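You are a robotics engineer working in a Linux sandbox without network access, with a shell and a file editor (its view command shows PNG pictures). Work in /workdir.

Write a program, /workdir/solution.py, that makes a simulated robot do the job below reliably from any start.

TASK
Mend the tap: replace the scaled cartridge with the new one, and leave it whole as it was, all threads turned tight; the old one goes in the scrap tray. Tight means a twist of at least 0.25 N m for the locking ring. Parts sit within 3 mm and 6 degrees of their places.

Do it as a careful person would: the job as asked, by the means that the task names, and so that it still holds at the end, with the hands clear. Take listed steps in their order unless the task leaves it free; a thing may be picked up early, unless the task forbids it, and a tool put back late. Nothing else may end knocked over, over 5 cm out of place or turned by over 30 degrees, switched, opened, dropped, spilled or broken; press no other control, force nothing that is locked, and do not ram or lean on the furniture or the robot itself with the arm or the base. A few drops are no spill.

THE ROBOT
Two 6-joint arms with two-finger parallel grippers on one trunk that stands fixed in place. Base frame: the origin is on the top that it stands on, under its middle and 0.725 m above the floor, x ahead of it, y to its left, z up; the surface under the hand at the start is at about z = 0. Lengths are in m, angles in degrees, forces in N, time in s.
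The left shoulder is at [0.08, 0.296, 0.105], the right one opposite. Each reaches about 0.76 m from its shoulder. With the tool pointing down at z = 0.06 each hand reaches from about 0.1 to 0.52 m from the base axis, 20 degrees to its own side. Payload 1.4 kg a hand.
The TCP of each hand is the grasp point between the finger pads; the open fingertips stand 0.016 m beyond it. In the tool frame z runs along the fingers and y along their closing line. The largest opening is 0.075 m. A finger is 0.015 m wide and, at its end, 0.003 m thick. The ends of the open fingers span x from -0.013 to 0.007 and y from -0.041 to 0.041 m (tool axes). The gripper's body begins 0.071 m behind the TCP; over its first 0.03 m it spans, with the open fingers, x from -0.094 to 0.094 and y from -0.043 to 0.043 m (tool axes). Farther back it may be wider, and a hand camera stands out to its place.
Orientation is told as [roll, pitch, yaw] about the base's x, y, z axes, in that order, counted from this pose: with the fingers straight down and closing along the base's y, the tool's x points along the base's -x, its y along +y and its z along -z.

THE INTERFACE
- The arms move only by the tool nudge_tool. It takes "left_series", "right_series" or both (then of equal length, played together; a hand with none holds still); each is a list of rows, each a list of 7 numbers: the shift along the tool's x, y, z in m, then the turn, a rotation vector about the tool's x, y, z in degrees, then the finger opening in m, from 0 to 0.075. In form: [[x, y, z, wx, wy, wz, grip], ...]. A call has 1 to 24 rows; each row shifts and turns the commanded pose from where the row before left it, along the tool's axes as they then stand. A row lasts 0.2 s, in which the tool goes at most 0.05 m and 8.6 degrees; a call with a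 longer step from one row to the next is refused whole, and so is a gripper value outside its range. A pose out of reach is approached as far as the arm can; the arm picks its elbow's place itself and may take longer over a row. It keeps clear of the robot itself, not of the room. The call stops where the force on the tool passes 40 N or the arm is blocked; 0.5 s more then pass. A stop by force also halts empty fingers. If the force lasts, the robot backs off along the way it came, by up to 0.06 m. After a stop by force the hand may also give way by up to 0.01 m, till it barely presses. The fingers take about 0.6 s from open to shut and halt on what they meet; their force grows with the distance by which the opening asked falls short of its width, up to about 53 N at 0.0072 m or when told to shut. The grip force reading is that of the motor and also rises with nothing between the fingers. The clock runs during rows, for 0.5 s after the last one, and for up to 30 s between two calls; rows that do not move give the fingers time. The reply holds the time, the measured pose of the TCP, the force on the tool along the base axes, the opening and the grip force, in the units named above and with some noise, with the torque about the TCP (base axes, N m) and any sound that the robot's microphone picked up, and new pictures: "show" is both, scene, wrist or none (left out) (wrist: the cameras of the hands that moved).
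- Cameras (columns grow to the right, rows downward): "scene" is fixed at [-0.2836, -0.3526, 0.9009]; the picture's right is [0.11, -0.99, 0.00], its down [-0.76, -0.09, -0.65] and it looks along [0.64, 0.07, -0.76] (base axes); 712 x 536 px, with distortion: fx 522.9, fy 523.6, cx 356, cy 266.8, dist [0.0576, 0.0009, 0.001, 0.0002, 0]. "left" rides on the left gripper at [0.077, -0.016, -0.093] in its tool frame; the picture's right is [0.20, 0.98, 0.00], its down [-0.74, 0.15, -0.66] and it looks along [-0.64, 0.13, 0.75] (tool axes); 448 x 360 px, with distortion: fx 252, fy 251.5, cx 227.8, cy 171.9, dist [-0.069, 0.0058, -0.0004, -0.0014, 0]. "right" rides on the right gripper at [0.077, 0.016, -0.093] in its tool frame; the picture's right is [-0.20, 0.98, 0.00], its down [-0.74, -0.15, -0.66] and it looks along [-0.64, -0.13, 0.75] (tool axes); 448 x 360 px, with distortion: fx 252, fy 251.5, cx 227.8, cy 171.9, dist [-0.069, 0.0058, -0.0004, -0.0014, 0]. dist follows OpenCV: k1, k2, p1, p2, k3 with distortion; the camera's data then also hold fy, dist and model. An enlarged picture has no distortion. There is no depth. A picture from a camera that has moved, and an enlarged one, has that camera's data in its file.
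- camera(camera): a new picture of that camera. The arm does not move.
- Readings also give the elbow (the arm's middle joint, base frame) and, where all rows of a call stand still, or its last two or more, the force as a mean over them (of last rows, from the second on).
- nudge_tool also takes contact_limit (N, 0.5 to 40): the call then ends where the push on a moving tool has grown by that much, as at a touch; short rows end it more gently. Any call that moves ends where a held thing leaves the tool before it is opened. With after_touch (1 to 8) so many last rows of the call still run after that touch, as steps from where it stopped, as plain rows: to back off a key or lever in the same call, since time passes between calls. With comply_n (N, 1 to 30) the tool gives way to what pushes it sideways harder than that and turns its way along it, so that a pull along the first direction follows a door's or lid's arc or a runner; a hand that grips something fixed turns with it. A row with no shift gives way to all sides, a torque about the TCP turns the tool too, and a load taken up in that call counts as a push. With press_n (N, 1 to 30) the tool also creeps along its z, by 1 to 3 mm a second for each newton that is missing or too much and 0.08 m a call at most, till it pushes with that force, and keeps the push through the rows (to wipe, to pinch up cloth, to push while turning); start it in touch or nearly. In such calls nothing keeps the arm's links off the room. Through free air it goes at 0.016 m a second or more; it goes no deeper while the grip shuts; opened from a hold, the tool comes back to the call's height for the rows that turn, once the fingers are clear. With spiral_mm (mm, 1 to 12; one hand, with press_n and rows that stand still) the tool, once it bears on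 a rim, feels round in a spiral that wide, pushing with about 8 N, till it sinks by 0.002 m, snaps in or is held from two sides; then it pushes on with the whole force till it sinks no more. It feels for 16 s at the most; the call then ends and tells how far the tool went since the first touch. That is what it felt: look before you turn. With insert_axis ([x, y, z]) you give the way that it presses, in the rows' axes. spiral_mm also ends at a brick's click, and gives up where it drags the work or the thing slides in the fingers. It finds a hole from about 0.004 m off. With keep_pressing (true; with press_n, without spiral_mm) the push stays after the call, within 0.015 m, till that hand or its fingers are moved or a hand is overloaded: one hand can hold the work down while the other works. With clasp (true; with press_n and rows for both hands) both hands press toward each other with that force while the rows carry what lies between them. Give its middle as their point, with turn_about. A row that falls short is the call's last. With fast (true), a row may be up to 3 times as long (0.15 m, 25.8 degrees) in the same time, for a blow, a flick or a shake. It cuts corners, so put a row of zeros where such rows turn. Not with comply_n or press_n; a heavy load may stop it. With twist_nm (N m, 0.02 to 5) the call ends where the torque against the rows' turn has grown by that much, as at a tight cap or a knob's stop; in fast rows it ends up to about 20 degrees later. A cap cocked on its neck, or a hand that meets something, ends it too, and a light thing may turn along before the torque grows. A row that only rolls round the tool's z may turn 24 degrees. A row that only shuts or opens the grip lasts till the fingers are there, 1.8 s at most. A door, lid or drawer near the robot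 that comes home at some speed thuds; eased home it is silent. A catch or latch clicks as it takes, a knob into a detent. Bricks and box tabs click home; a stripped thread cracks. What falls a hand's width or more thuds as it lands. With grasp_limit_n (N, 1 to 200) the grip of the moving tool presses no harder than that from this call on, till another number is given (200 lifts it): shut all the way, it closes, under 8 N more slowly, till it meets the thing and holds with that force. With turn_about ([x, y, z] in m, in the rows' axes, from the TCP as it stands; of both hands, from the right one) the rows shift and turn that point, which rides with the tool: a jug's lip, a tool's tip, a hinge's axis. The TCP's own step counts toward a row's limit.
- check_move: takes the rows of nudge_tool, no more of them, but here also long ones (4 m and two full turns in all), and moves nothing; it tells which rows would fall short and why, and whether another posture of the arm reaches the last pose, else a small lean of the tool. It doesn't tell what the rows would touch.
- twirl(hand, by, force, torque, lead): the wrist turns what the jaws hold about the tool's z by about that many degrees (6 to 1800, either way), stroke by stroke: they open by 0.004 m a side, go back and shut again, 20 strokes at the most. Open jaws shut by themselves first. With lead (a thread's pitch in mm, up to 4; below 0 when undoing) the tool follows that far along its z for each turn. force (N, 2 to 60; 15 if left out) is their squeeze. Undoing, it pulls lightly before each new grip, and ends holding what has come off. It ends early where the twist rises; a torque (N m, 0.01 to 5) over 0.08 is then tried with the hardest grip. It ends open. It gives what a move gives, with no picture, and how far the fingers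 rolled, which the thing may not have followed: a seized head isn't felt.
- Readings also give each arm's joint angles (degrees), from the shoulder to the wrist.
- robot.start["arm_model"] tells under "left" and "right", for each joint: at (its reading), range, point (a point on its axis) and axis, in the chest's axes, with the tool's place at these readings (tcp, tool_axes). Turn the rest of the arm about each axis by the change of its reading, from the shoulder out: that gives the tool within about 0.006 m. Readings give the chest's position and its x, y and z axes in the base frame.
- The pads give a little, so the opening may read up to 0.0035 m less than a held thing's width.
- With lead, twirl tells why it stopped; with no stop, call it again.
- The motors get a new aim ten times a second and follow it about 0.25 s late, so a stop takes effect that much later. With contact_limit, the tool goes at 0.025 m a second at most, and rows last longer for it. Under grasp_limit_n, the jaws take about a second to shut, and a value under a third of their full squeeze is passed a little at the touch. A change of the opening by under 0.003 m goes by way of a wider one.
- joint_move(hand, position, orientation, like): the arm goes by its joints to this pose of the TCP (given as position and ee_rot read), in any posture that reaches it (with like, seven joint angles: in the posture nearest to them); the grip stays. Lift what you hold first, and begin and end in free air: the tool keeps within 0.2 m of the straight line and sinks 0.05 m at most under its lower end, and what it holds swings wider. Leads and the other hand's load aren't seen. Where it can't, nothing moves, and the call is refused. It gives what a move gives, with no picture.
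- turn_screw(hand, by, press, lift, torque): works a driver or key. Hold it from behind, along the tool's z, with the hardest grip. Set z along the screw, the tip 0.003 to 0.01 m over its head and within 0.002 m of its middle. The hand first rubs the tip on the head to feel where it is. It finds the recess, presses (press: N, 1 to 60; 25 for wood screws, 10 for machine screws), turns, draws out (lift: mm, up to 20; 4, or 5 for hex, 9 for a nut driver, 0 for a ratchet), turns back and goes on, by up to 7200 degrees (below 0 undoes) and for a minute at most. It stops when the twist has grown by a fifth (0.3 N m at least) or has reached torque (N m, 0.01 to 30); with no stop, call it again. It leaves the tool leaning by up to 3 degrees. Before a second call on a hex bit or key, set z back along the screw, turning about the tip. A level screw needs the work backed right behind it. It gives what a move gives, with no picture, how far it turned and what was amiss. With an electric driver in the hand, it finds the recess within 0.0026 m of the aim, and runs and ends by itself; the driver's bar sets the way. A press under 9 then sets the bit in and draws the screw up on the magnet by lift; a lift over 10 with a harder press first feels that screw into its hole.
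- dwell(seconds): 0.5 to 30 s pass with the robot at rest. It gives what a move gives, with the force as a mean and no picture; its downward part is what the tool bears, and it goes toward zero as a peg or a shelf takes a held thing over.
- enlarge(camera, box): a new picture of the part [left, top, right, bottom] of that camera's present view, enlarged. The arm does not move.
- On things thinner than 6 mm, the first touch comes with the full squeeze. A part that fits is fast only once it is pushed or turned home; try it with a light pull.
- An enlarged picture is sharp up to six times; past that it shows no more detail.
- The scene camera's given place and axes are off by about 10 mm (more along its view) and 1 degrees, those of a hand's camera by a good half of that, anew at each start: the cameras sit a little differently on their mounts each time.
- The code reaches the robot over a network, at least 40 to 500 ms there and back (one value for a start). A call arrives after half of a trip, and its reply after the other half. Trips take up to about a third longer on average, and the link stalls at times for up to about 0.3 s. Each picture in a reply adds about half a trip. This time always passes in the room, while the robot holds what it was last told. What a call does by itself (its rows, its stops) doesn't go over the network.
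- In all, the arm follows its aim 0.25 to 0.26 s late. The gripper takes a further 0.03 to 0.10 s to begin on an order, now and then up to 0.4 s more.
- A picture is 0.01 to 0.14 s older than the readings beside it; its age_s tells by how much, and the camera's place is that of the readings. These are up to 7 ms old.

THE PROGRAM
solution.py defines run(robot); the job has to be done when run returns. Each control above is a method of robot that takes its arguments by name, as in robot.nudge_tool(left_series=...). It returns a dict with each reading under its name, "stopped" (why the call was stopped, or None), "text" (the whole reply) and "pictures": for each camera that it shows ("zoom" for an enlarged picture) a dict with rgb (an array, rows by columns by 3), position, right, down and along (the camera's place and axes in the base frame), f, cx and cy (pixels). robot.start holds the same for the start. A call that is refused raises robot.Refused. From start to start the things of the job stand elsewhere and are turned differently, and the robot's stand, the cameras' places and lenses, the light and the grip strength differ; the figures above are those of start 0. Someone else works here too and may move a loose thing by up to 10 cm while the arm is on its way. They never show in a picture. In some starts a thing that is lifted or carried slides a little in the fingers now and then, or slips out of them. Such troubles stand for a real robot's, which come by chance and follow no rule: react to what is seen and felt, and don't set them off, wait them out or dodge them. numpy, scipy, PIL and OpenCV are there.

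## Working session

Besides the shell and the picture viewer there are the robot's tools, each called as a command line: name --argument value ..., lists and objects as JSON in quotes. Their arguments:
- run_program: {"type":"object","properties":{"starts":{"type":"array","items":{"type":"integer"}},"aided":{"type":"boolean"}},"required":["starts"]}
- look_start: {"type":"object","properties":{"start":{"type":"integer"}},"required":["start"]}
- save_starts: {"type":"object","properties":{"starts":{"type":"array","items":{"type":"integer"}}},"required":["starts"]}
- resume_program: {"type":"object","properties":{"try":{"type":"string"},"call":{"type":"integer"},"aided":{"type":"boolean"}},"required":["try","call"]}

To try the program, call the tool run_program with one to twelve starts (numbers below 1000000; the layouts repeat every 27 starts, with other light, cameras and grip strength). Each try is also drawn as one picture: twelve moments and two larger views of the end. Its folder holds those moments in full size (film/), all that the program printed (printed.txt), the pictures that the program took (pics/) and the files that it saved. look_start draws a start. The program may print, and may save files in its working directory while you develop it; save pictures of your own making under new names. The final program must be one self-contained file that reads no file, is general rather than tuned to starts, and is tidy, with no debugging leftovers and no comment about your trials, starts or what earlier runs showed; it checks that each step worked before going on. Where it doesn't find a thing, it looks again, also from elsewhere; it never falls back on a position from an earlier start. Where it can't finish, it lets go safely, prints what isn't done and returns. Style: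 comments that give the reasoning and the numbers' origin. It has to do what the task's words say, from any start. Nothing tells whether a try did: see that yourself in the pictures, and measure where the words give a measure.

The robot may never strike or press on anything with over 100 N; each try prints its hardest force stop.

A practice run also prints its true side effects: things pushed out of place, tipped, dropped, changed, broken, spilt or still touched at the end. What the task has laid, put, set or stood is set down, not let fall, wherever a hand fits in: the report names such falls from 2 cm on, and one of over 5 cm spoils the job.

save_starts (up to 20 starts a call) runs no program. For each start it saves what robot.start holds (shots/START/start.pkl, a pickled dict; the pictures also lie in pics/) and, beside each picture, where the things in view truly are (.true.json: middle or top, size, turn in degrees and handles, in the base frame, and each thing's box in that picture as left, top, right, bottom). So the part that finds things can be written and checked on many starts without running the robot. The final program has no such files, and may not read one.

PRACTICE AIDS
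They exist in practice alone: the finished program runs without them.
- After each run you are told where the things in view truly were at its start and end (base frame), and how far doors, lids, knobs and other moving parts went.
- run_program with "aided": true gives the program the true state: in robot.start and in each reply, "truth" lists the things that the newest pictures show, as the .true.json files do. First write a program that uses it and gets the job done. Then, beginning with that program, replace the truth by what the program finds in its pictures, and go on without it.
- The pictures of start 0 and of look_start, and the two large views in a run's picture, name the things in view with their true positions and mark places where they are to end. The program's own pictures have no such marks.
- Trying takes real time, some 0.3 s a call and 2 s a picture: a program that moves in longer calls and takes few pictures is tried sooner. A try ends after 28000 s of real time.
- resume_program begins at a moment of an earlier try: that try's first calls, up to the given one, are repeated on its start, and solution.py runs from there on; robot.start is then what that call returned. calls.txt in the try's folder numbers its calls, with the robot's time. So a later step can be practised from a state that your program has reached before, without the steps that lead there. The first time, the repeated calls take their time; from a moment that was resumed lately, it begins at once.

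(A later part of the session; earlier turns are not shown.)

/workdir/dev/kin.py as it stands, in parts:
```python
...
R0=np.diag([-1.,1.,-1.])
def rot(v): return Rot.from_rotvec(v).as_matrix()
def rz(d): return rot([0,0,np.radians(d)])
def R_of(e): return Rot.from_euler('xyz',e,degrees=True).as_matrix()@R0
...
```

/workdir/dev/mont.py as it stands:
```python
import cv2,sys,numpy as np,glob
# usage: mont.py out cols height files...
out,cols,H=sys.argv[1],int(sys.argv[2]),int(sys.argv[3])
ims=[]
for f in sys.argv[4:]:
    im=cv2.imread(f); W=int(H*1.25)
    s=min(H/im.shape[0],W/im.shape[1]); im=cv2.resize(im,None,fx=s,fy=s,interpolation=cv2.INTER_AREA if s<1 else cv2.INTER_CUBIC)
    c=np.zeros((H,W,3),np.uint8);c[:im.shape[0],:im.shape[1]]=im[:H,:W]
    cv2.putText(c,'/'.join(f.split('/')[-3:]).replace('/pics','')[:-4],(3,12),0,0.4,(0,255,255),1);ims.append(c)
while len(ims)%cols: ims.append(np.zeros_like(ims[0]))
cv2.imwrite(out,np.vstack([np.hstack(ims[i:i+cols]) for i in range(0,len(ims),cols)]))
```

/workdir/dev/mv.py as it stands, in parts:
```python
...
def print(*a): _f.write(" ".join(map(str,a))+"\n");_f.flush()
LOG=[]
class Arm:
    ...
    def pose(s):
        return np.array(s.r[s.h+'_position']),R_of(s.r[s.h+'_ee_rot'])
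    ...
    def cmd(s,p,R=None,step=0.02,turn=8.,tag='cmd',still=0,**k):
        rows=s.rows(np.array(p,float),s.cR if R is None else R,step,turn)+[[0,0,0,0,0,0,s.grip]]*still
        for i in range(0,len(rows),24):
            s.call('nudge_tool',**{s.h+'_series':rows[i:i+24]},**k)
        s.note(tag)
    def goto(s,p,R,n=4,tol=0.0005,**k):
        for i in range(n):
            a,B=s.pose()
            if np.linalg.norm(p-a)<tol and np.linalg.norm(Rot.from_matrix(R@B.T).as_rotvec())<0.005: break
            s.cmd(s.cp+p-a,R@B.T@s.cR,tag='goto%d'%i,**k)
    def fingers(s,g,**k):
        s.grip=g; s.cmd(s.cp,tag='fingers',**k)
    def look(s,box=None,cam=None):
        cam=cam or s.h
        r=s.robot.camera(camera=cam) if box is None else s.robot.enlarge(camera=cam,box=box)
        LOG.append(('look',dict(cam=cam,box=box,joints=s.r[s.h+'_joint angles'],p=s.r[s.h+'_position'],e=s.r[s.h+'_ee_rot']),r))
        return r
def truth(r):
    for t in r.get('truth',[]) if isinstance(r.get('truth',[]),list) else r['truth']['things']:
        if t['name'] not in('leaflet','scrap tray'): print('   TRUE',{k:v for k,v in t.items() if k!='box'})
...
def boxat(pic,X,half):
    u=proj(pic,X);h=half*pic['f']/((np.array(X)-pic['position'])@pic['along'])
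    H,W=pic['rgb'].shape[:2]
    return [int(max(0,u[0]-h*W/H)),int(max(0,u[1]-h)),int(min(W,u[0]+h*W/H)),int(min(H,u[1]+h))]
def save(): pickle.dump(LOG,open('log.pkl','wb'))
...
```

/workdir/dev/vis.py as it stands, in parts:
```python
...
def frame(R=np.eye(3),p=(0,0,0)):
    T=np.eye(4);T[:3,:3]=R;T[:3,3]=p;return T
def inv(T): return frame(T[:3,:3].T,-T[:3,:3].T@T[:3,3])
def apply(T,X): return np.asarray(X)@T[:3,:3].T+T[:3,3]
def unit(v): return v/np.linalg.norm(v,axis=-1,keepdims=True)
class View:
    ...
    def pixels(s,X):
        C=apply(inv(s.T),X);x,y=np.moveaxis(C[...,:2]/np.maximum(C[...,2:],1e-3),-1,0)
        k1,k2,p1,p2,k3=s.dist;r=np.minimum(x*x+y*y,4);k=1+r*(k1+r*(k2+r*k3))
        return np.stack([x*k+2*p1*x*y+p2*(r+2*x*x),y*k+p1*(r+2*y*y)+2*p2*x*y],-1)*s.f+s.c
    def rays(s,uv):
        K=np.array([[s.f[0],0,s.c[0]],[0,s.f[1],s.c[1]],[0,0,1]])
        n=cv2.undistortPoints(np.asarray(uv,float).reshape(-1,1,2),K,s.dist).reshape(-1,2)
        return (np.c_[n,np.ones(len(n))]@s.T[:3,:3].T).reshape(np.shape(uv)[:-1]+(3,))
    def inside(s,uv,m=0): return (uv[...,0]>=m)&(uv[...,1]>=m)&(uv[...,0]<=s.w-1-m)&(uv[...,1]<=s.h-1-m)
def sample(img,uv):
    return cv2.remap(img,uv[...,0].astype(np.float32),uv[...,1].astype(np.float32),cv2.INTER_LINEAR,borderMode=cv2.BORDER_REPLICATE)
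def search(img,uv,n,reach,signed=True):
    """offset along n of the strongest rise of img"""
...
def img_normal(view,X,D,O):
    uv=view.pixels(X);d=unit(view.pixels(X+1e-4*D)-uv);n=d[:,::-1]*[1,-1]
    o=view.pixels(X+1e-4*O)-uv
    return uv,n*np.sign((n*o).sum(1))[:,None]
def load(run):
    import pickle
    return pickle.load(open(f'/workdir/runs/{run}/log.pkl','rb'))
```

```bash
cd /workdir
cat >> dev/vis.py <<'E'
MM=1e-3
UP=np.array([0.,0.,1.])
FINGER=MM*np.array([[-26.2,.4,-10.5],[-5.1,-.1,13.4],[5.6,.2,14.2],[6.5,2.6,13.9],[6.6,7.5,-13.5],[6.7,19.9,-43.6]])
class Edges:
    """points X on edges, their directions D, outward directions O, visible mask, and which feature"""
    def __init__(s,X,D,O,kind,on=None,w=1.):
        n=len(X);s.X=X;s.D=np.broadcast_to(D,(n,3));s.O=np.broadcast_to(O,(n,3));s.kind=kind;s.on=np.ones(n,bool) if on is None else on;s.w=w
def straight(a,b,z0,z1,bevel,eye,kind,n):
    """outline of a side (from a to b, anticlockwise) of a bevelled slab"""
    a,b=np.array([*a,0.]),np.array([*b,0.]);d=unit(b-a);out=np.cross(d,UP)
    X=a+(b-a)*((np.arange(n)+1)/(n+1))[:,None]-bevel*out
    m=unit(np.cross(X[0]+UP*z1-eye,d));m*=np.sign(m@out)
    return Edges(X+UP*(z1-bevel if m[2]>0 else z0+bevel)+bevel*m,d,m,kind)
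def rim(r,z,eye,kind,n=48,side=None,bevel=0.,at=(0,0),top=True):
    a=np.arange(n)*2*np.pi/n;out=np.c_[np.cos(a),np.sin(a),0*a];D=np.cross(UP,out)
    X=out*(r-bevel)+[*at,z-bevel if top else z+bevel]
    m=unit(np.cross(X-eye,D));m*=np.sign((m*out).sum(1))[:,None]
    far=((X-eye)*out).sum(1)>0
    return Edges(X+bevel*m,D,m,kind,None if side is None else far==(side=='far'))
def flanks(r,z0,z1,eye,kind,n=8):
    a=np.arctan2(eye[1],eye[0])+np.arccos(min(1,r/np.hypot(*eye[:2])))*np.repeat([-1,1],n)
    out=np.c_[np.cos(a),np.sin(a),0*a]
    return Edges(out*r+UP*np.tile(np.linspace(z0,z1,n),2)[:,None],UP,out,kind,np.full(2*n,np.hypot(*eye[:2])>r))
def behind_cyl(X,eye,r,z0,z1):
    d=eye-X;dz=np.where(np.abs(d[:,2])<1e-9,1e-9,d[:,2])
    s=np.sort(np.c_[(z0-X[:,2])/dz,(z1-X[:,2])/dz],1);lo,hi=np.maximum(s[:,0],0),np.minimum(s[:,1],1)
    t=np.clip(-(X[:,:2]*d[:,:2]).sum(1)/np.maximum((d[:,:2]**2).sum(1),1e-12),lo,hi)
    return (lo<hi)&(np.linalg.norm(X[:,:2]+t[:,None]*d[:,:2],axis=1)<r)
def behind_box(X,eye,lo,hi):
    d=eye-X;d=np.where(np.abs(d)<1e-9,1e-9,d);a,b=(np.array(lo)-X)/d,(np.array(hi)-X)/d
    return np.maximum(np.minimum(a,b).max(1),0)<np.minimum(np.maximum(a,b).min(1),1)
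def feature(view,kind):
    c=view.__dict__.setdefault('cache',{})
    if kind not in c:
        R,G,B=np.moveaxis(view.rgb,-1,0);L=view.rgb.mean(2)
        c[kind]={'blue':lambda:R-B,'red':lambda:(G+B)/2-R,'dark':lambda:L,'bright':lambda:-L,'any':lambda:view.rgb/1.7,'notblue':lambda:B-R}[kind]()
    return c[kind]
def measure(view,T,edges,reach):
    """reach in m; returns X,target,normal,weight"""
    out=[]
    for e in edges:
        X=apply(T,e.X);uv,n=img_normal(view,X,e.D@T[:3,:3].T,e.O@T[:3,:3].T)
        px=max(1.5,reach*view.f[0]/np.linalg.norm(X.mean(0)-view.T[:3,3]))
        off,st=search(feature(view,e.kind),uv,n,min(px,60))
        w=e.w*e.on*view.inside(uv,3)*np.clip((st-1.5)/3,0,1)
        if hasattr(view,'hidden'): w=w*(sample(view.hidden,uv[None])[0]<0.5)
        out.append((e.X,uv+n*off[:,None],n,w,np.full(len(w),px)))
    return [np.concatenate(x) for x in zip(*out)]
def moved(T,x): return T@frame(rot(x[3:]),x[:3])
def fit(views,model,T0,sigma,reaches,Tprior=None):
    T=T0;Tp=T0 if Tprior is None else Tprior;sigma=np.array(sigma,float)
    for reach in reaches:
        M=[measure(v,T,model(apply(inv(T),v.T[:3,3])),reach) for v in views]
        w0=np.concatenate([m[3] for m in M]);px=np.concatenate([m[4] for m in M])
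        def res(T): return np.concatenate([((v.pixels(apply(T,m[0]))-m[1])*m[2]).sum(1) for v,m in zip(views,M)])
        for k in range(6):
            e=res(T);J=np.array([(res(moved(T,1e-5*d))-e)/1e-5 for d in np.eye(6)]).T
            sc=np.maximum(0.5,px*(0.6 if k<2 else 0.25));w=w0/(1+(e/sc)**2)**2/sc**2/4
            E=inv(Tp)@T;x=np.r_[E[:3,3],Rot.from_matrix(E[:3,:3]).as_rotvec()]
            H=J.T@(w[:,None]*J)+np.diag(sigma**-2)
            T=moved(T,-np.linalg.solve(H,J.T@(w*e)+x/sigma**2))
    e=res(T);good=(np.abs(e)<1.0)&(w0>0)
    return T,dict(n=int(good.sum()),of=int((w0>0).sum()),med=float(np.median(np.abs(e[w0>0]))) if (w0>0).any() else 9,sd=np.sqrt(np.diag(np.linalg.inv(H))))
def finger_model(opening):
    def model(eye):
        out=[]
        for s in(-1,1):
            V=(FINGER+[0,opening/2,0])*[1,s,1]
            for k,n in enumerate([14,5,2,10,10]):
                t=((np.arange(n)+1)/(n+1))[:,None];X=V[k]*(1-t)+V[k+1]*t;D=unit(V[k+1]-V[k])
                out.append(Edges(X,D,s*np.cross(X-eye,D),'dark'))
        return out
    return model
def draw(view,T,model,scale=2,im=None,col=(0,255,0)):
    if im is None: im=cv2.resize(view.rgb.astype(np.uint8),None,fx=scale,fy=scale,interpolation=cv2.INTER_CUBIC)[...,::-1].copy()
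    for e in model(apply(inv(T),view.T[:3,3])):
        for u in view.pixels(apply(T,e.X[e.on])):
            if view.inside(u): cv2.circle(im,tuple(np.round(((u+.5)*scale-.5)*16).astype(int)),12,col,-1,cv2.LINE_AA,4)
    return im
G=dict(a=45.,t=8.,b=1.,tw=12.,tx=68.,tt=5.,bx=57.,bz=7.,br=4.5,dx=5.,dy=63.,dz=114.,dr=3.,hr=21.5,hz=116.,hb=3.,R=28.5)
def plate_model(eye,G=G,height=116):
    g={k:v*MM for k,v in G.items()};a,tw,tx=g['a'],g['tw'],g['tx'];out=[]
    for s in(1,-1):
        for p,q,n in(((a,-a),(a,-tw-.002),10),((a,tw+.002),(a,a),10),((a,a),(-a,a),30)):
            out.append(straight(s*np.array(p),s*np.array(q),0,g['t'],g['b'],eye,'blue',n))
        for p,q,n in(((a+.004,-tw),(tx,-tw),7),((tx,-tw),(tx,tw),8),((tx,tw),(a+.004,tw),7)):
            out.append(straight(s*np.array(p),s*np.array(q),0,g['tt'],g['b'],eye,'blue',n))
        out.append(rim(g['br'],g['bz'],eye,'bright',12,'far',at=(s*g['bx'],0)))
    for e in out:
        e.on&=~behind_cyl(e.X,eye,.032,0,min(height,88)*MM)&~behind_box(e.X,eye,(-.019,-.103,.018),(.019,0,.054))
        e.on&=~behind_box(e.X,eye,(-.043,-.043,0),(.043,.043,.006))
        if height>88: e.on&=~behind_cyl(e.X,eye,.024,.088,.117)&~behind_box(e.X,eye,(-.014,-.081,.104),(.014,0,.117))
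    return out
def handle_model(eye,G=G):
    g={k:v*MM for k,v in G.items()}
    out=[rim(g['dr'],g['dz'],eye,k,16,at=(s*g['dx'],-g['dy'])) for s,k in((1,'blue'),(-1,'red'))]
    e=rim(g['hr'],g['hz'],eye,'any',48,'far',g['hb']);e.on&=~((e.X[:,1]<0)&(np.abs(e.X[:,0])<.014));out.append(e)
    return out
def whole_model(eye,G=G): return plate_model(eye,G)+handle_model(eye,G)
def coarse(view,T,model,span):
    """best picture shift of the whole model, as a turn about the eye"""
    eye=view.T[:3,3];score=0;px=int(span*view.f[0]/np.linalg.norm(T[:3,3]-eye));st=max(1,px//20)
    sh=np.stack(np.meshgrid(*[np.arange(-px,px+1,st)]*2),-1).reshape(-1,2);k=max(2,1.5*st)
    sm={}
    for e in model(apply(inv(T),eye)):
        if not e.on.any() or e.kind=='any': continue
        uv,n=img_normal(view,apply(T,e.X[e.on]),e.D[e.on]@T[:3,:3].T,e.O[e.on]@T[:3,:3].T)
        if e.kind not in sm: sm[e.kind]=cv2.GaussianBlur(feature(view,e.kind),(0,0),k/2)
        P=uv[None]+sh[:,None];d=sample(sm[e.kind],P+k*n)-sample(sm[e.kind],P-k*n)
        score=score+(np.clip(d,-40,60)*view.inside(P)).sum(1)
    c=view.pixels(T[:3,3]);a,b=unit(view.rays(np.array([c,c+sh[np.argmax(score)]])))
    Q=rot(np.cross(a,b));return frame(Q,eye-Q@eye)@T
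E
cat > dev/t6.py <<'E'
import pickle,sys
exec(open('/workdir/dev/kin.py').read());exec(open('/workdir/dev/vis.py').read())
from scipy.optimize import least_squares
np.set_printoptions(precision=1,suppress=True,linewidth=200)
obs=[]
for i in (9,6,25,12):
    s=pickle.load(open(f'/workdir/shots/{i}/start.pkl','rb'))
    import json
    t=[x for x in json.load(open(f'/workdir/shots/{i}/pics/000_scene.true.json'))['things'] if x['name']=='cover dome'][0]
    T0=frame(rz(t['yaw']),t['centre'][:2]+[0])
    for j,(n,k,r) in enumerate(load(f'005_start{i}')):
        if n=='look' and k['box'] and k['box']!=[100,90,348,290] and j!=1:
            v=View(r['pictures']['zoom']);T=coarse(v,T0,whole_model,0.03)
            T,q=fit([v],whole_model,T,[.01]*3+[.05]*3,[.006,.004,.003,.002,.001])
            obs.append([v,T,T0,k['cam']]);
keys=[k for k in G if k not in('R','hz')]
for reach in (.003,.002,.0015,.001,.001):
    M=[measure(v,T,whole_model(apply(inv(T),v.T[:3,3])),reach) for v,T,_,_ in obs]
    x0=np.array([G[k] for k in keys])
    def res(x):
        g=dict(G);g.update(zip(keys,x));r=[]
        for j,((v,T,T0,c),m) in enumerate(zip(obs,M)):
            T=moved(T,x[len(keys)+6*j:][:6]/1000);X=np.vstack([e.X for e in whole_model(apply(inv(T),v.T[:3,3]),g)])
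            e=((v.pixels(apply(T,X))-m[1])*m[2]).sum(1);sc=m[4]/4
            r.append(np.sign(e)*np.sqrt(np.log1p((e/sc)**2)*m[3])*sc/0.5)
        return np.r_[np.concatenate(r),(x[:len(keys)]-x0)/3]
    from scipy.sparse import lil_matrix
    n=len(M[0][0]);sp=lil_matrix((n*len(obs)+len(keys),len(keys)+6*len(obs)),dtype=int);sp[:,:len(keys)]=1
    for j in range(len(obs)): sp[j*n:j*n+n,len(keys)+6*j:len(keys)+6*j+6]=1
    r=least_squares(res,np.r_[x0,np.zeros(6*len(obs))],jac_sparsity=sp,max_nfev=12,x_scale='jac')
    G.update(zip(keys,r.x))
    for j,o in enumerate(obs): o[1]=moved(o[1],r.x[len(keys)+6*j:][:6]/1000)
    print(r.cost,{k:round(float(v),2) for k,v in G.items()})
ims=[]
for v,T,T0,c in obs:
    T,q=fit([v],whole_model,T,[.05]*3+[.2]*3,[.001,.001]);T2,q2=fit([v],plate_model,T,[.05]*3+[.2]*3,[.001,.001])
    print(c,(T[:3,3]-T0[:3,3])*1000,Rot.from_matrix(T[:3,:3]@T0[:3,:3].T).as_rotvec(degrees=True),q['n'],q['of'],round(q['med'],2),'dist',np.linalg.norm(T[:3,3]-v.T[:3,3])/np.linalg.norm(T0[:3,3]-v.T[:3,3]),'plate only',Rot.from_matrix(T2[:3,:3]@T[:3,:3].T).as_rotvec(degrees=True),(apply(T2,[0,0,.07])-apply(T,[0,0,.07]))*1000)
    ims.append(cv2.resize(draw(v,T,whole_model),(600,480),interpolation=cv2.INTER_AREA))
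cv2.imwrite('/workdir/pics/a.png',np.vstack([np.hstack(ims[0:3]),np.hstack([ims[6],ims[13],ims[15]])]))
E
time python3 dev/t6.py
```

```text
1693.7416233924444 {'a': 44.43, 't': 11.39, 'b': 4.76, 'tw': 12.02, 'tx': 66.57, 'tt': 8.96, 'bx': 56.63, 'bz': 9.65, 'br': 4.31, 'dx': 4.96, 'dy': 61.96, 'dz': 115.81, 'dr': 2.93, 'hr': 20.58, 'hz': 116.0, 'hb': 2.53, 'R': 28.5}
892.7717635893506 {'a': 45.12, 't': 7.62, 'b': 2.4, 'tw': 12.2, 'tx': 67.61, 'tt': 5.2, 'bx': 57.49, 'bz': 7.48, 'br': 4.51, 'dx': 5.02, 'dy': 62.86, 'dz': 115.97, 'dr': 2.98, 'hr': 21.05, 'hz': 116.0, 'hb': 2.91, 'R': 28.5}
656.6107337707634 {'a': 45.4, 't': 6.87, 'b': 1.85, 'tw': 12.26, 'tx': 68.05, 'tt': 4.46, 'bx': 57.85, 'bz': 7.18, 'br': 4.55, 'dx': 5.05, 'dy': 63.24, 'dz': 116.45, 'dr': 3.0, 'hr': 21.23, 'hz': 116.0, 'hb': 2.31, 'R': 28.5}
359.26253568911073 {'a': 45.66, 't': 6.41, 'b': 1.61, 'tw': 12.33, 'tx': 68.41, 'tt': 4.08, 'bx': 58.14, 'bz': 7.04, 'br': 4.58, 'dx': 5.08, 'dy': 63.51, 'dz': 117.0, 'dr': 3.02, 'hr': 21.46, 'hz': 116.0, 'hb': 1.67, 'R': 28.5}
333.5096404120112 {'a': 45.64, 't': 6.12, 'b': 1.38, 'tw': 12.32, 'tx': 68.4, 'tt': 3.8, 'bx': 58.14, 'bz': 6.91, 'br': 4.59, 'dx': 5.08, 'dy': 63.5, 'dz': 116.88, 'dr': 3.02, 'hr': 21.48, 'hz': 116.0, 'hb': 1.89, 'R': 28.5}
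scene [  4.4 -18.2 -18.7] [ 0.1  0.  -0.9] 123 128 0.1 dist 1.0222399946158574 plate only [ 0.1 -0.  -0. ] [-0.3  0.1  0.3]
right [-4.   6.8 -2.9] [ 3.3  1.7 -0.2] 125 126 0.08 dist 1.0057958084229333 plate only [-0.4  0.5  0. ] [0.5 0.4 0.5]
right [-4.4  7.2 -3.7] [ 2.6  2.4 -0.3] 156 158 0.11 dist 1.0183368408852653 plate only [0.2 0.1 0.1] [ 0.1 -0.2 -0.1]
right [-3.1  5.8 -2.2] [ 3.3  0.5 -0.6] 115 122 0.13 dist 0.9991123090963914 plate only [ 0.1  0.4 -0. ] [ 0.4 -0.   0.1]
scene [ 10.    0.5 -25.8] [0.3 0.6 1.1] 99 105 0.09 dist 1.0230091527506333 plate only [-0.3  0.4 -0.1] [-1.1  1.9  3.3]
right [-11.4   8.1  -9.4] [1.5 1.8 0.3] 126 126 0.11 dist 1.029449705174549 plate only [-0.2  0.3  0. ] [ 0.3  0.3 -0.2]
right [-10.4   3.7  -9.2] [1.6 1.1 0.4] 102 115 0.12 dist 1.0388242589394436 plate only [0.5 0.5 0. ] [ 0.6 -0.5  0.1]
right [-8.1 11.3 -8.6] [1.7 1.9 0. ] 157 157 0.1 dist 1.0175949678355016 plate only [0.  0.3 0. ] [ 0.4 -0.  -0.1]
scene [ 24.7  -9.9 -17.3] [ 0.4 -0.1 -0.5] 98 106 0.16 dist 1.0282567443412103 plate only [-0.   0.   0.1] [ 0.6  0.  -0.5]
right [ -7.1  14.9 -10.2] [ 2.4  1.4 -1.8] 156 161 0.12 dist 1.0456613160515116 plate only [0.  0.3 0.1] [ 0.4  0.  -0.1]
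right [-13.   15.6 -10.4] [ 2.5  1.4 -1.7] 128 128 0.11 dist 1.0627511979919195 plate only [-0.3  0.9  0.1] [1.  0.2 0.6]
right [-2.3 10.9 -9.3] [ 2.8  1.4 -2.1] 124 127 0.1 dist 1.0292783287073783 plate only [-0.6  0.6  0. ] [0.5 0.6 0.8]
scene [-19.    7.5 -19.6] [0.  0.6 0. ] 94 103 0.08 dist 1.0160655350517238 plate only [0.4 0.4 0. ] [ 0.6 -0.1 -1. ]
left [11.5 10.9  2.1] [ 2.8 -0.7 -1.6] 110 124 0.26 dist 0.9906564216174044 plate only [0.7 0.4 0.1] [ 0.4 -0.7  0. ]
left [12.6 12.8  0.1] [ 3.2  1.2 -1.2] 120 123 0.13 dist 1.0173646387617128 plate only [-0.1 -0.1 -0. ] [-0.1  0.2 -0. ]
left [ 9.5 12.7  1.9] [ 3.  -0.7 -1.5] 95 107 0.13 dist 0.9733908778968854 plate only [ 0.1 -0.1  0. ] [-0.1 -0.1  0.1]
real	2m11.316s
user	2m10.302s
sys	0m1.132s
```

View /workdir/pics/a.png

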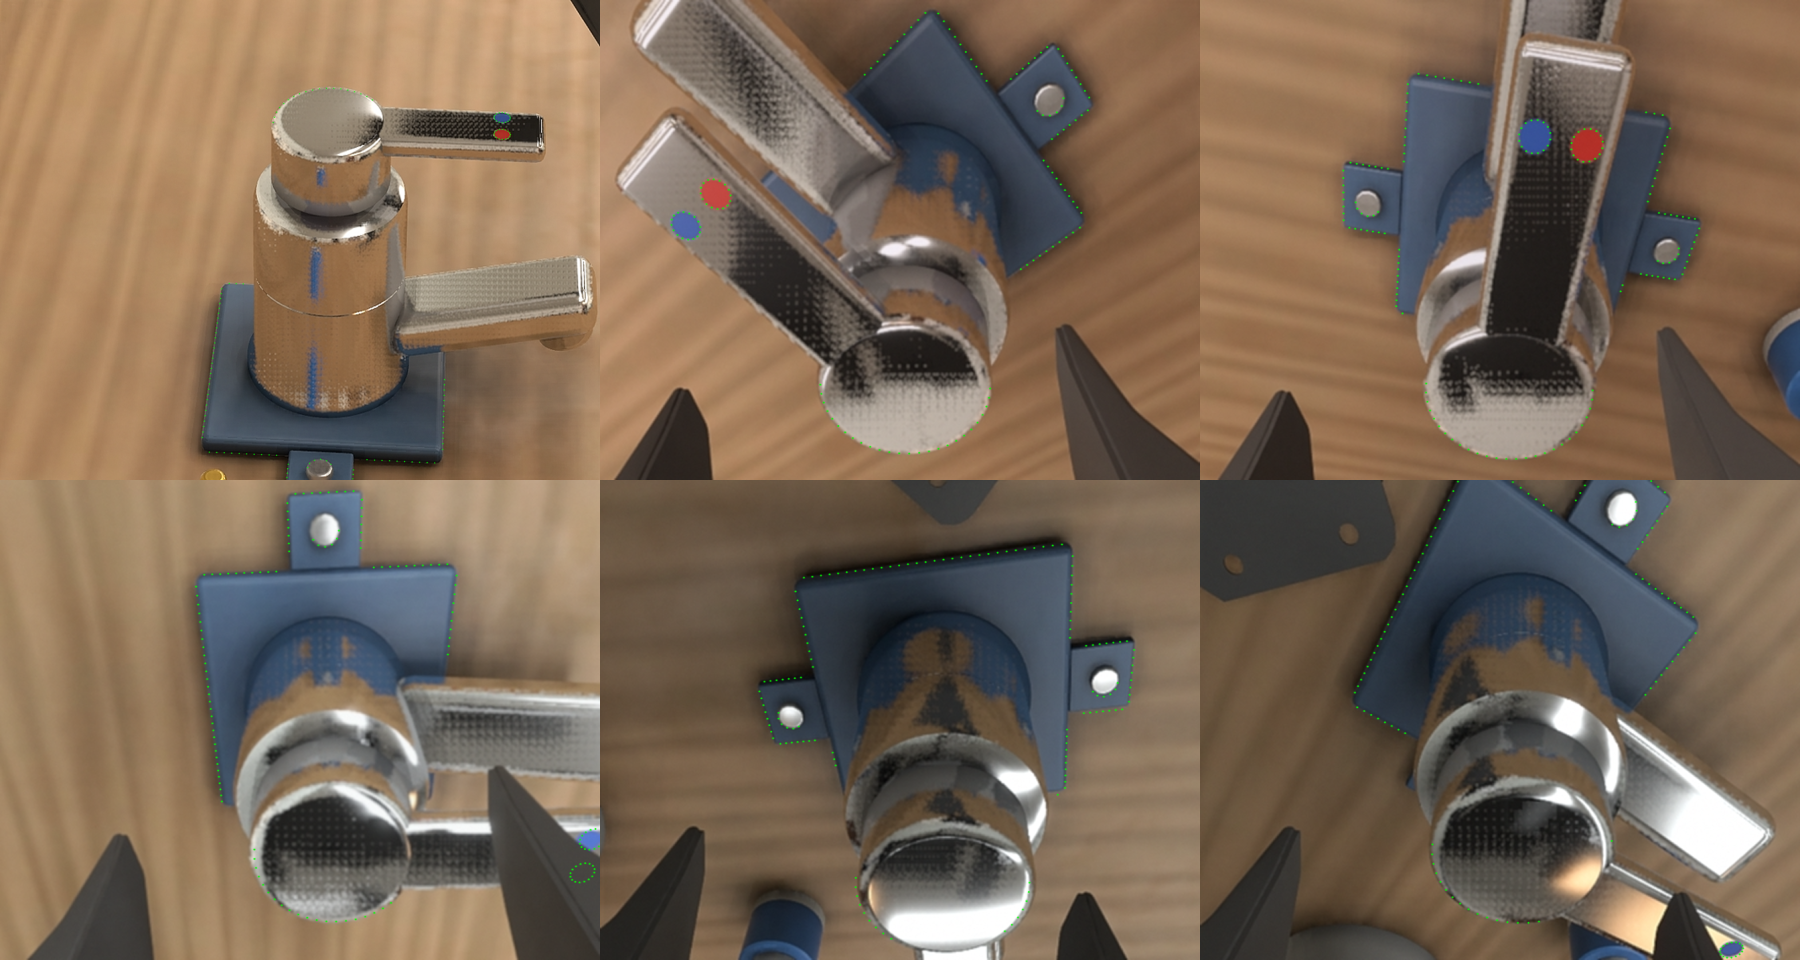

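```bash
cd /workdir
sed -i 's/^G=dict.*/G=dict(a=45.,t=6.,b=1.3,tw=12.15,tx=67.45,tt=3.8,bx=57.3,bz=6.8,br=4.5,dx=5.,dy=62.6,dz=115.3,dr=3.,hr=21.2,hz=114.4,hb=1.9,R=28.5)/' dev/vis.py
cat > dev/ex.py <<'E'
class Ex(Arm):
    def setup(s):
        st=s.robot.start
        s.pic0=st['pictures'][s.h]
        s.m0=inv(frame(R_of(st[s.h+'_ee_rot']),st[s.h+'_position']))@View(s.pic0).T
        v=View(s.look([100,90,348,290])['pictures']['zoom']);v.T=s.m0
        m=finger_model(s.grip);T=coarse(v,np.eye(4),m,0.012)
        T,q=fit([v],m,T,[.006,.004,.006,.01,.01,.01],[.004,.003,.002,.001,.0006],np.eye(4))
        print('mount',T[:3,3]*1000,Rot.from_matrix(T[:3,:3]).as_rotvec(degrees=True),q)
        s.m=inv(T)@s.m0;s.fix=inv(s.m0)@s.m
        s.sc=st['pictures']['scene']
    def tool(s): p,R=s.pose();return frame(R,p)
    def zoom(s,X,half,tag=''):
        v=View(s.pic0);v.T=s.tool()@s.m;v.dist=v.dist*0
        u=v.pixels(np.array(X));h=half*v.f[0]/apply(inv(v.T),X)[2];h=min(h,178);w=h*448/358
        u=np.clip(u,[w,h],[448-w,360-h])
        r=s.look([int(u[0]-w),int(u[1]-h),int(u[0]+w),int(u[1]+h)]);LOG[-1][1].update(tag=tag,fix=s.fix,m=s.m,o=s.r[s.h+'_opening'],tap=getattr(s,'T',None));truth(r)
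        return View(r['pictures']['zoom'],s.fix)
    def scene(s,X,half,tag=''):
        r=s.look(boxat(s.sc,X,half),cam='scene');LOG[-1][1].update(tag=tag);truth(r)
    def tap(s,model,span=0.008):
        v=s.zoom(apply(s.T,[0,0,0.03]),0.08,'tap');T=coarse(v,s.T,model,span)
        s.T,q=fit([v],model,T,[.01]*3+[.05 if span>0.01 else 0.015]*3,[.006,.004,.002,.001,.001])
        print('tap',s.T[:3,3]*1000,Rot.from_matrix(s.T[:3,:3]).as_euler('xyz',degrees=True),q['n'],q['of'],q['med'])
    def to(s,T,**k): s.goto(T[:3,3],T[:3,:3],**k)
    def over(s,z,yaw,dx=0.,**k):
        R=rz(yaw)@R0;s.to(s.T@frame(R,UP*z+dx*R[:,0]),**k)
    def shift(s,d,**k): s.cmd(s.cp+d,**k)
    def park(s,ang,z,r=0.27,high=0.15):
        base=np.array([0.06,-0.3 if s.h=='right' else 0.3,0]);p,R=s.pose()
        a0=np.degrees(np.arctan2(*(p-base)[1::-1]));P=base+rz(ang)@[r,0,0]
        s.goto(P+UP*high,rz(ang-a0)@R,n=1)
        s.goto(P+UP*(z+0.02),rz(ang-a0)@R,n=1)
        s.shift(-UP*0.035,step=0.003,contact_limit=5,tag='down')
        s.cp,s.cR=s.pose()
        s.zoom(s.pose()[0],0.05,'down')
        s.fingers(0.075);s.shift(UP*0.04,tag='clear');s.zoom(P+UP*0.02,0.05,'parked');s.scene(P+UP*0.02,0.06,'parked')
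        s.goto(P+UP*high,s.pose()[1],n=1);s.zoom(P+UP*0.02,0.05,'parked_high')
E
cat > dev/e3.py <<'E'
def run(robot):
  try:
    tr={t['name']:t for t in robot.start['truth']}
    P=np.array(tr['cover dome']['centre'][:2]+[0.]);yaw=tr['cover dome']['yaw']
    a=Ex(robot,'right');a.setup();a.T=frame(rz(yaw),P)
    p,R=a.pose();a.goto(p+UP*0.028,R,n=1)
    a.over(0.15,90,0.02,n=2);a.tap(whole_model,0.03)
    a.over(0.14,90,n=2);a.tap(whole_model)
    a.over(0.111,90);a.tap(whole_model)
    a.fingers(0,grasp_limit_n=30,still=2);a.tap(whole_model)
    for i in range(8): a.shift(a.T[:3,2]*0.005,step=0.002,tag='pull')
    a.zoom(a.pose()[0],0.06,'held');a.scene(P+UP*0.09,0.07,'handle off')
    a.park(-55,0.022)
    plate=lambda eye: plate_model(eye,G,88)
    a.over(0.145,60,0.02,n=2);a.tap(plate,0.02);a.zoom(apply(a.T,[0,0,0.08]),0.045,'dome')
    a.over(0.12,60,n=2);a.tap(plate)
    a.over(0.075,60);a.zoom(apply(a.T,[0,0,0.08]),0.055,'dome')
    a.fingers(0,grasp_limit_n=30,still=2)
    for i in range(5): a.shift(a.T[:3,2]*0.003,step=0.002,tag='pull')
    a.scene(P+UP*0.09,0.07,'dome pulled')
  finally: save()
E
cat dev/kin.py dev/mv.py dev/vis.py dev/ex.py dev/e3.py > solution.py
```

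```text
(no output)
```

run_program --starts '[9]' --aided true

```text
start 9: the program ran to its end; ended at 55 s after 52 calls; force stops 0; side effects: mx dome is still touched; picture: runs/006_start9/film.png
truly, at the start (base frame, m): new cartridge middle [0.267, -0.116, 0.033], turned -36.0 degrees; cover dome middle [0.336, -0.23, 0.07], turned -45.0 degrees; tap handle middle [0.316, -0.25, 0.103], turned -45.0 degrees; scrap tray top [0.456, -0.585, 0.004], turned -92.0 degrees; scrap tray middle [0.456, -0.585, 0.011], turned -92.0 degrees; leaflet middle [0.626, -0.086, 0.133], turned -59.0 degrees
truly, at the end (base frame, m): new cartridge middle [0.267, -0.116, 0.033], turned -36.0 degrees; locking ring middle [0.336, -0.23, 0.069], turned -45.0 degrees; cover dome middle [0.336, -0.231, 0.081], turned -44.0 degrees; tap handle middle [0.19, -0.511, 0.013], turned -114.0 degrees; scaled cartridge middle [0.336, -0.23, 0.075], turned -45.0 degrees; scrap tray top [0.456, -0.585, 0.004], turned -92.0 degrees; leaflet middle [0.626, -0.086, 0.133], turned -59.0 degrees; scrap tray middle [0.456, -0.585, 0.011], turned -92.0 degrees
```

```bash
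cd /workdir; R=$(ls -d runs/*|tail -1); cat > dev/sl.sh <<'E'
#!/bin/bash
# short log
sed -E "s/ cR=\[[^]]*\]//; s/'size'.*'yaw'/yaw/; s/[{}']//g; s/name: //; s/foot_top_z/z/; s/ +/ /g; s/, /,/g; s/ st=None//" "$1" | grep -v 'new cartridge'
E
chmod +x dev/sl.sh; dev/sl.sh $R/log.txt | grep -v '^goto' | cut -c1-200
```

```text
mount [-0.6 1.5 -0.4] [-0. 0. -0.] n: 6,of: 7,med: 0.02907303155860499,sd: array([0.,0.,0.,0.,0.,0.])
 TRUE cover dome,centre: [0.336,-0.23,0.07],yaw: -45.0,tilt: 0,z: [0.052,0.088]
 TRUE tap handle,centre: [0.316,-0.25,0.103],yaw: -45.0,tilt: 0,z: [0.089,0.116]
tap [ 331.1 -226. -0.5] [ 0.4 3.6 -45.3] 146 146 0.1273146578438512
 TRUE cover dome,centre: [0.336,-0.23,0.07],yaw: -45.0,tilt: 0,z: [0.052,0.088]
 TRUE tap handle,centre: [0.316,-0.25,0.103],yaw: -45.0,tilt: 0,z: [0.089,0.116]
tap [ 331.1 -227.2 -0.1] [ 0.4 3.8 -45.6] 151 155 0.10941914100088945
 TRUE cover dome,centre: [0.336,-0.23,0.07],yaw: -45.0,tilt: 0,z: [0.052,0.088]
 TRUE tap handle,centre: [0.316,-0.25,0.103],yaw: -45.0,tilt: 0,z: [0.089,0.116]
tap [ 332.6 -228.2 0.1] [ 0.5 3.7 -45.6] 136 143 0.12182446441495845
fingers t=11.8 p=[ 333.6 -232. 110.6] e=[4.6,-0.5,44.2] cmd-p=[ 1.5 -1.4 0.1] F=[0.3,1.4,-0.1] T=[-0.1,-0.02,0.01] o=0.0436 g=28.7
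 TRUE cover dome,centre: [0.336,-0.23,0.07],yaw: -45.0,tilt: 0,z: [0.052,0.088]
 TRUE tap handle,centre: [0.316,-0.25,0.103],yaw: -45.0,tilt: 0,z: [0.089,0.116]
tap [ 333.2 -228.6 -0.1] [ 0.6 3.6 -45.6] 133 140 0.1264613510504207
pull t=13.5 p=[ 333.2 -232.3 110.8] e=[4.6,-0.4,44.2] cmd-p=[ 2.1 -1.4 4.9] F=[-1.5,1.6,-3.7] T=[-0.14,-0.07,-0.05] o=0.0436 g=29.0
pull t=14.7 p=[ 333.5 -232.6 117.3] e=[4.6,-0.4,44.2] cmd-p=[ 2. -1.3 3.4] F=[-0.7,0.4,-3.6] T=[0.01,-0.03,-0.04] o=0.044 g=27.7
 [heard: pop]
pull t=16.0 p=[ 333.7 -232.7 121.5] e=[4.7,-0.4,44.2] cmd-p=[ 2. -1.5 4.2] F=[-1.7,1.2,-1.9] T=[0.01,-0.03,0.02] o=0.044 g=27.6
pull t=17.2 p=[ 333.5 -232.9 126.6] e=[4.7,-0.4,44.2] cmd-p=[ 2.4 -1.5 4.1] F=[-1.6,0.9,-2.8] T=[0.02,-0.02,-0.02] o=0.044 g=28.1
pull t=18.5 p=[ 335.9 -233.1 132.1] e=[4.4,-0.9,44.2] cmd-p=[ 0.2 -1.6 3.6] F=[-1.5,0.0,-2.7] T=[0.04,-0.04,-0.02] o=0.044 g=27.8
pull t=19.7 p=[ 336.3 -233.5 138.6] e=[4.3,-1.0,44.2] cmd-p=[-0.1 -1.5 2.1] F=[-1.1,0.0,-2.2] T=[0.02,0.01,-0.01] o=0.044 g=28.4
pull t=21.0 p=[ 336. -234.4 143.4] e=[4.4,-0.9,44.1] cmd-p=[ 0.4 -0.8 2.3] F=[-3.6,-0.6,-3.3] T=[0.01,-0.07,-0.06] o=0.044 g=28.1
pull t=22.2 p=[ 337.3 -234.7 148.2] e=[4.3,-1.1,44.1] cmd-p=[-0.7 -0.8 2.4] F=[-2.0,-0.5,-1.5] T=[0.05,-0.07,0.0] o=0.044 g=28.4
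 TRUE cover dome,centre: [0.336,-0.23,0.07],yaw: -45.0,tilt: 0,z: [0.052,0.088]
 TRUE tap handle,centre: [0.321,-0.252,0.14],yaw: -45.0,tilt: 1,z: [0.126,0.154]
 TRUE scaled cartridge,centre: [0.336,-0.23,0.075],yaw: -45.0,tilt: 0,z: [0.042,0.108]
 TRUE locking ring,centre: [0.336,-0.23,0.069],yaw: -45.0,tilt: 0,z: [0.056,0.081]
 TRUE cover dome,centre: [0.336,-0.23,0.07],yaw: -45.0,tilt: 0,z: [0.052,0.088]
 TRUE tap handle,centre: [0.321,-0.252,0.14],yaw: -45.0,tilt: 1,z: [0.126,0.154]
 TRUE scaled cartridge,centre: [0.336,-0.23,0.075],yaw: -45.0,tilt: 0,z: [0.042,0.108]
down t=31.2 p=[ 215.5 -521.7 23.2] e=[4.3,-1.0,-24.5] cmd-p=[ -1.6 1.6 -15.2] F=[1.3,-1.0,0.3] T=[0.04,0.06,0.01] o=0.0439 g=28.4 st=stopped in row 10 (right hand): the force on the tool changed by as
 ["stopped in row 10 (right hand): the force on the tool changed by as much as was asked; the commanded pose now lies on the rows line,as far along as the tool got"]
 TRUE cover dome,centre: [0.336,-0.23,0.07],yaw: -45.0,tilt: 0,z: [0.052,0.088]
 TRUE tap handle,centre: [0.19,-0.511,0.013],yaw: -114.0,tilt: 1,z: [-0.001,0.028]
fingers t=32.7 p=[ 215.3 -521.7 23.2] e=[4.3,-1.0,-24.5] cmd-p=[0.2 0. 0. ] F=[0.3,-0.7,1.0] T=[0.01,-0.01,0.01] o=0.0746 g=0.1
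clear t=33.9 p=[ 213.9 -520.2 60.5] e=[4.6,-0.6,-24.6] cmd-p=[ 1.6 -1.5 2.7] F=[0.5,0.6,-0.9] T=[0.01,-0.03,0.0] o=0.0746 g=0.1
 TRUE cover dome,centre: [0.336,-0.23,0.07],yaw: -45.0,tilt: 0,z: [0.052,0.088]
 TRUE tap handle,centre: [0.19,-0.511,0.013],yaw: -114.0,tilt: 0,z: [0.0,0.027]
 TRUE cover dome,centre: [0.336,-0.23,0.07],yaw: -45.0,tilt: 0,z: [0.052,0.088]
 TRUE tap handle,centre: [0.19,-0.511,0.013],yaw: -114.0,tilt: 0,z: [0.0,0.027]
 TRUE cover dome,centre: [0.336,-0.23,0.07],yaw: -45.0,tilt: 0,z: [0.052,0.088]
 TRUE tap handle,centre: [0.19,-0.511,0.013],yaw: -114.0,tilt: 0,z: [0.0,0.027]
 TRUE locking ring,centre: [0.336,-0.23,0.069],yaw: -45.0,tilt: 0,z: [0.056,0.081]
 TRUE cover dome,centre: [0.336,-0.23,0.07],yaw: -45.0,tilt: 0,z: [0.052,0.088]
 TRUE tap handle,centre: [0.19,-0.511,0.013],yaw: -114.0,tilt: 0,z: [0.0,0.027]
 TRUE scaled cartridge,centre: [0.336,-0.23,0.075],yaw: -45.0,tilt: 0,z: [0.042,0.108]
tap [ 330.7 -224.8 0.7] [ 1.2 3.7 -45.3] 93 93 0.08372959211283842
 TRUE locking ring,centre: [0.336,-0.23,0.069],yaw: -45.0,tilt: 0,z: [0.056,0.081]
 TRUE cover dome,centre: [0.336,-0.23,0.07],yaw: -45.0,tilt: 0,z: [0.052,0.088]
 TRUE tap handle,centre: [0.19,-0.511,0.013],yaw: -114.0,tilt: 0,z: [0.0,0.027]
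 TRUE scaled cartridge,centre: [0.336,-0.23,0.075],yaw: -45.0,tilt: 0,z: [0.042,0.108]
 TRUE locking ring,centre: [0.336,-0.23,0.069],yaw: -45.0,tilt: 0,z: [0.056,0.081]
 TRUE cover dome,centre: [0.336,-0.23,0.07],yaw: -45.0,tilt: 0,z: [0.052,0.088]
 TRUE tap handle,centre: [0.19,-0.511,0.013],yaw: -114.0,tilt: 0,z: [0.0,0.027]
 TRUE scaled cartridge,centre: [0.336,-0.23,0.075],yaw: -45.0,tilt: 0,z: [0.042,0.108]
tap [ 331.3 -226.8 0.7] [ 1.1 3.8 -45.4] 87 87 0.08545427414748774
 TRUE locking ring,centre: [0.336,-0.23,0.069],yaw: -45.0,tilt: 0,z: [0.056,0.081]
 TRUE cover dome,centre: [0.336,-0.23,0.07],yaw: -45.0,tilt: 0,z: [0.052,0.088]
 TRUE tap handle,centre: [0.19,-0.511,0.013],yaw: -114.0,tilt: 0,z: [0.0,0.027]
 TRUE scaled cartridge,centre: [0.336,-0.23,0.075],yaw: -45.0,tilt: 0,z: [0.042,0.108]
fingers t=49.7 p=[ 333.2 -229.5 75. ] e=[4.3,1.0,14.2] cmd-p=[ 0.6 -1.3 -1.8] F=[-1.2,0.7,0.4] T=[0.02,-0.03,-0.07] o=0.0563 g=27.4
pull t=50.7 p=[ 332.8 -230.1 75. ] e=[4.3,1.1,14.1] cmd-p=[ 1.1 -0.9 1.2] F=[-0.9,0.5,-2.8] T=[-0.02,0.0,-0.06] o=0.0563 g=27.0
pull t=51.8 p=[ 333.2 -230.1 77.4] e=[4.3,1.2,14.1] cmd-p=[ 0.8 -1. 1.8] F=[-0.4,-0.7,-1.2] T=[0.02,-0.03,-0.06] o=0.0563 g=27.6
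 [heard: pop]
pull t=52.8 p=[ 332.8 -230.4 80.7] e=[4.3,1.5,14.3] cmd-p=[ 1.3 -0.9 1.5] F=[0.5,1.4,-0.3] T=[0.01,-0.05,-0.03] o=0.0563 g=27.2
pull t=53.9 p=[ 333.5 -230.7 83.7] e=[4.3,1.4,14.4] cmd-p=[ 0.7 -0.8 1.5] F=[-0.1,1.2,-1.7] T=[0.02,-0.02,-0.02] o=0.0563 g=27.6
pull t=54.9 p=[ 333.4 -231.5 86.5] e=[4.3,1.5,14.5] cmd-p=[ 0.9 -0.2 1.7] F=[-0.5,0.7,-1.3] T=[-0.01,-0.08,-0.04] o=0.0563 g=27.6
 TRUE locking ring,centre: [0.336,-0.23,0.069],yaw: -45.0,tilt: 0,z: [0.056,0.081]
 TRUE cover dome,centre: [0.336,-0.231,0.081],yaw: -44.0,tilt: 0,z: [0.063,0.099]
 TRUE tap handle,centre: [0.19,-0.511,0.013],yaw: -114.0,tilt: 0,z: [0.0,0.027]
 TRUE scaled cartridge,centre: [0.336,-0.23,0.075],yaw: -45.0,tilt: 0,z: [0.042,0.108]
```

```bash
cd /workdir
python3 dev/mont.py pics/a.png 4 358 $(ls runs/006_start9/pics/*zoom.png | tail -n +5)
```

```text
(no output)
```

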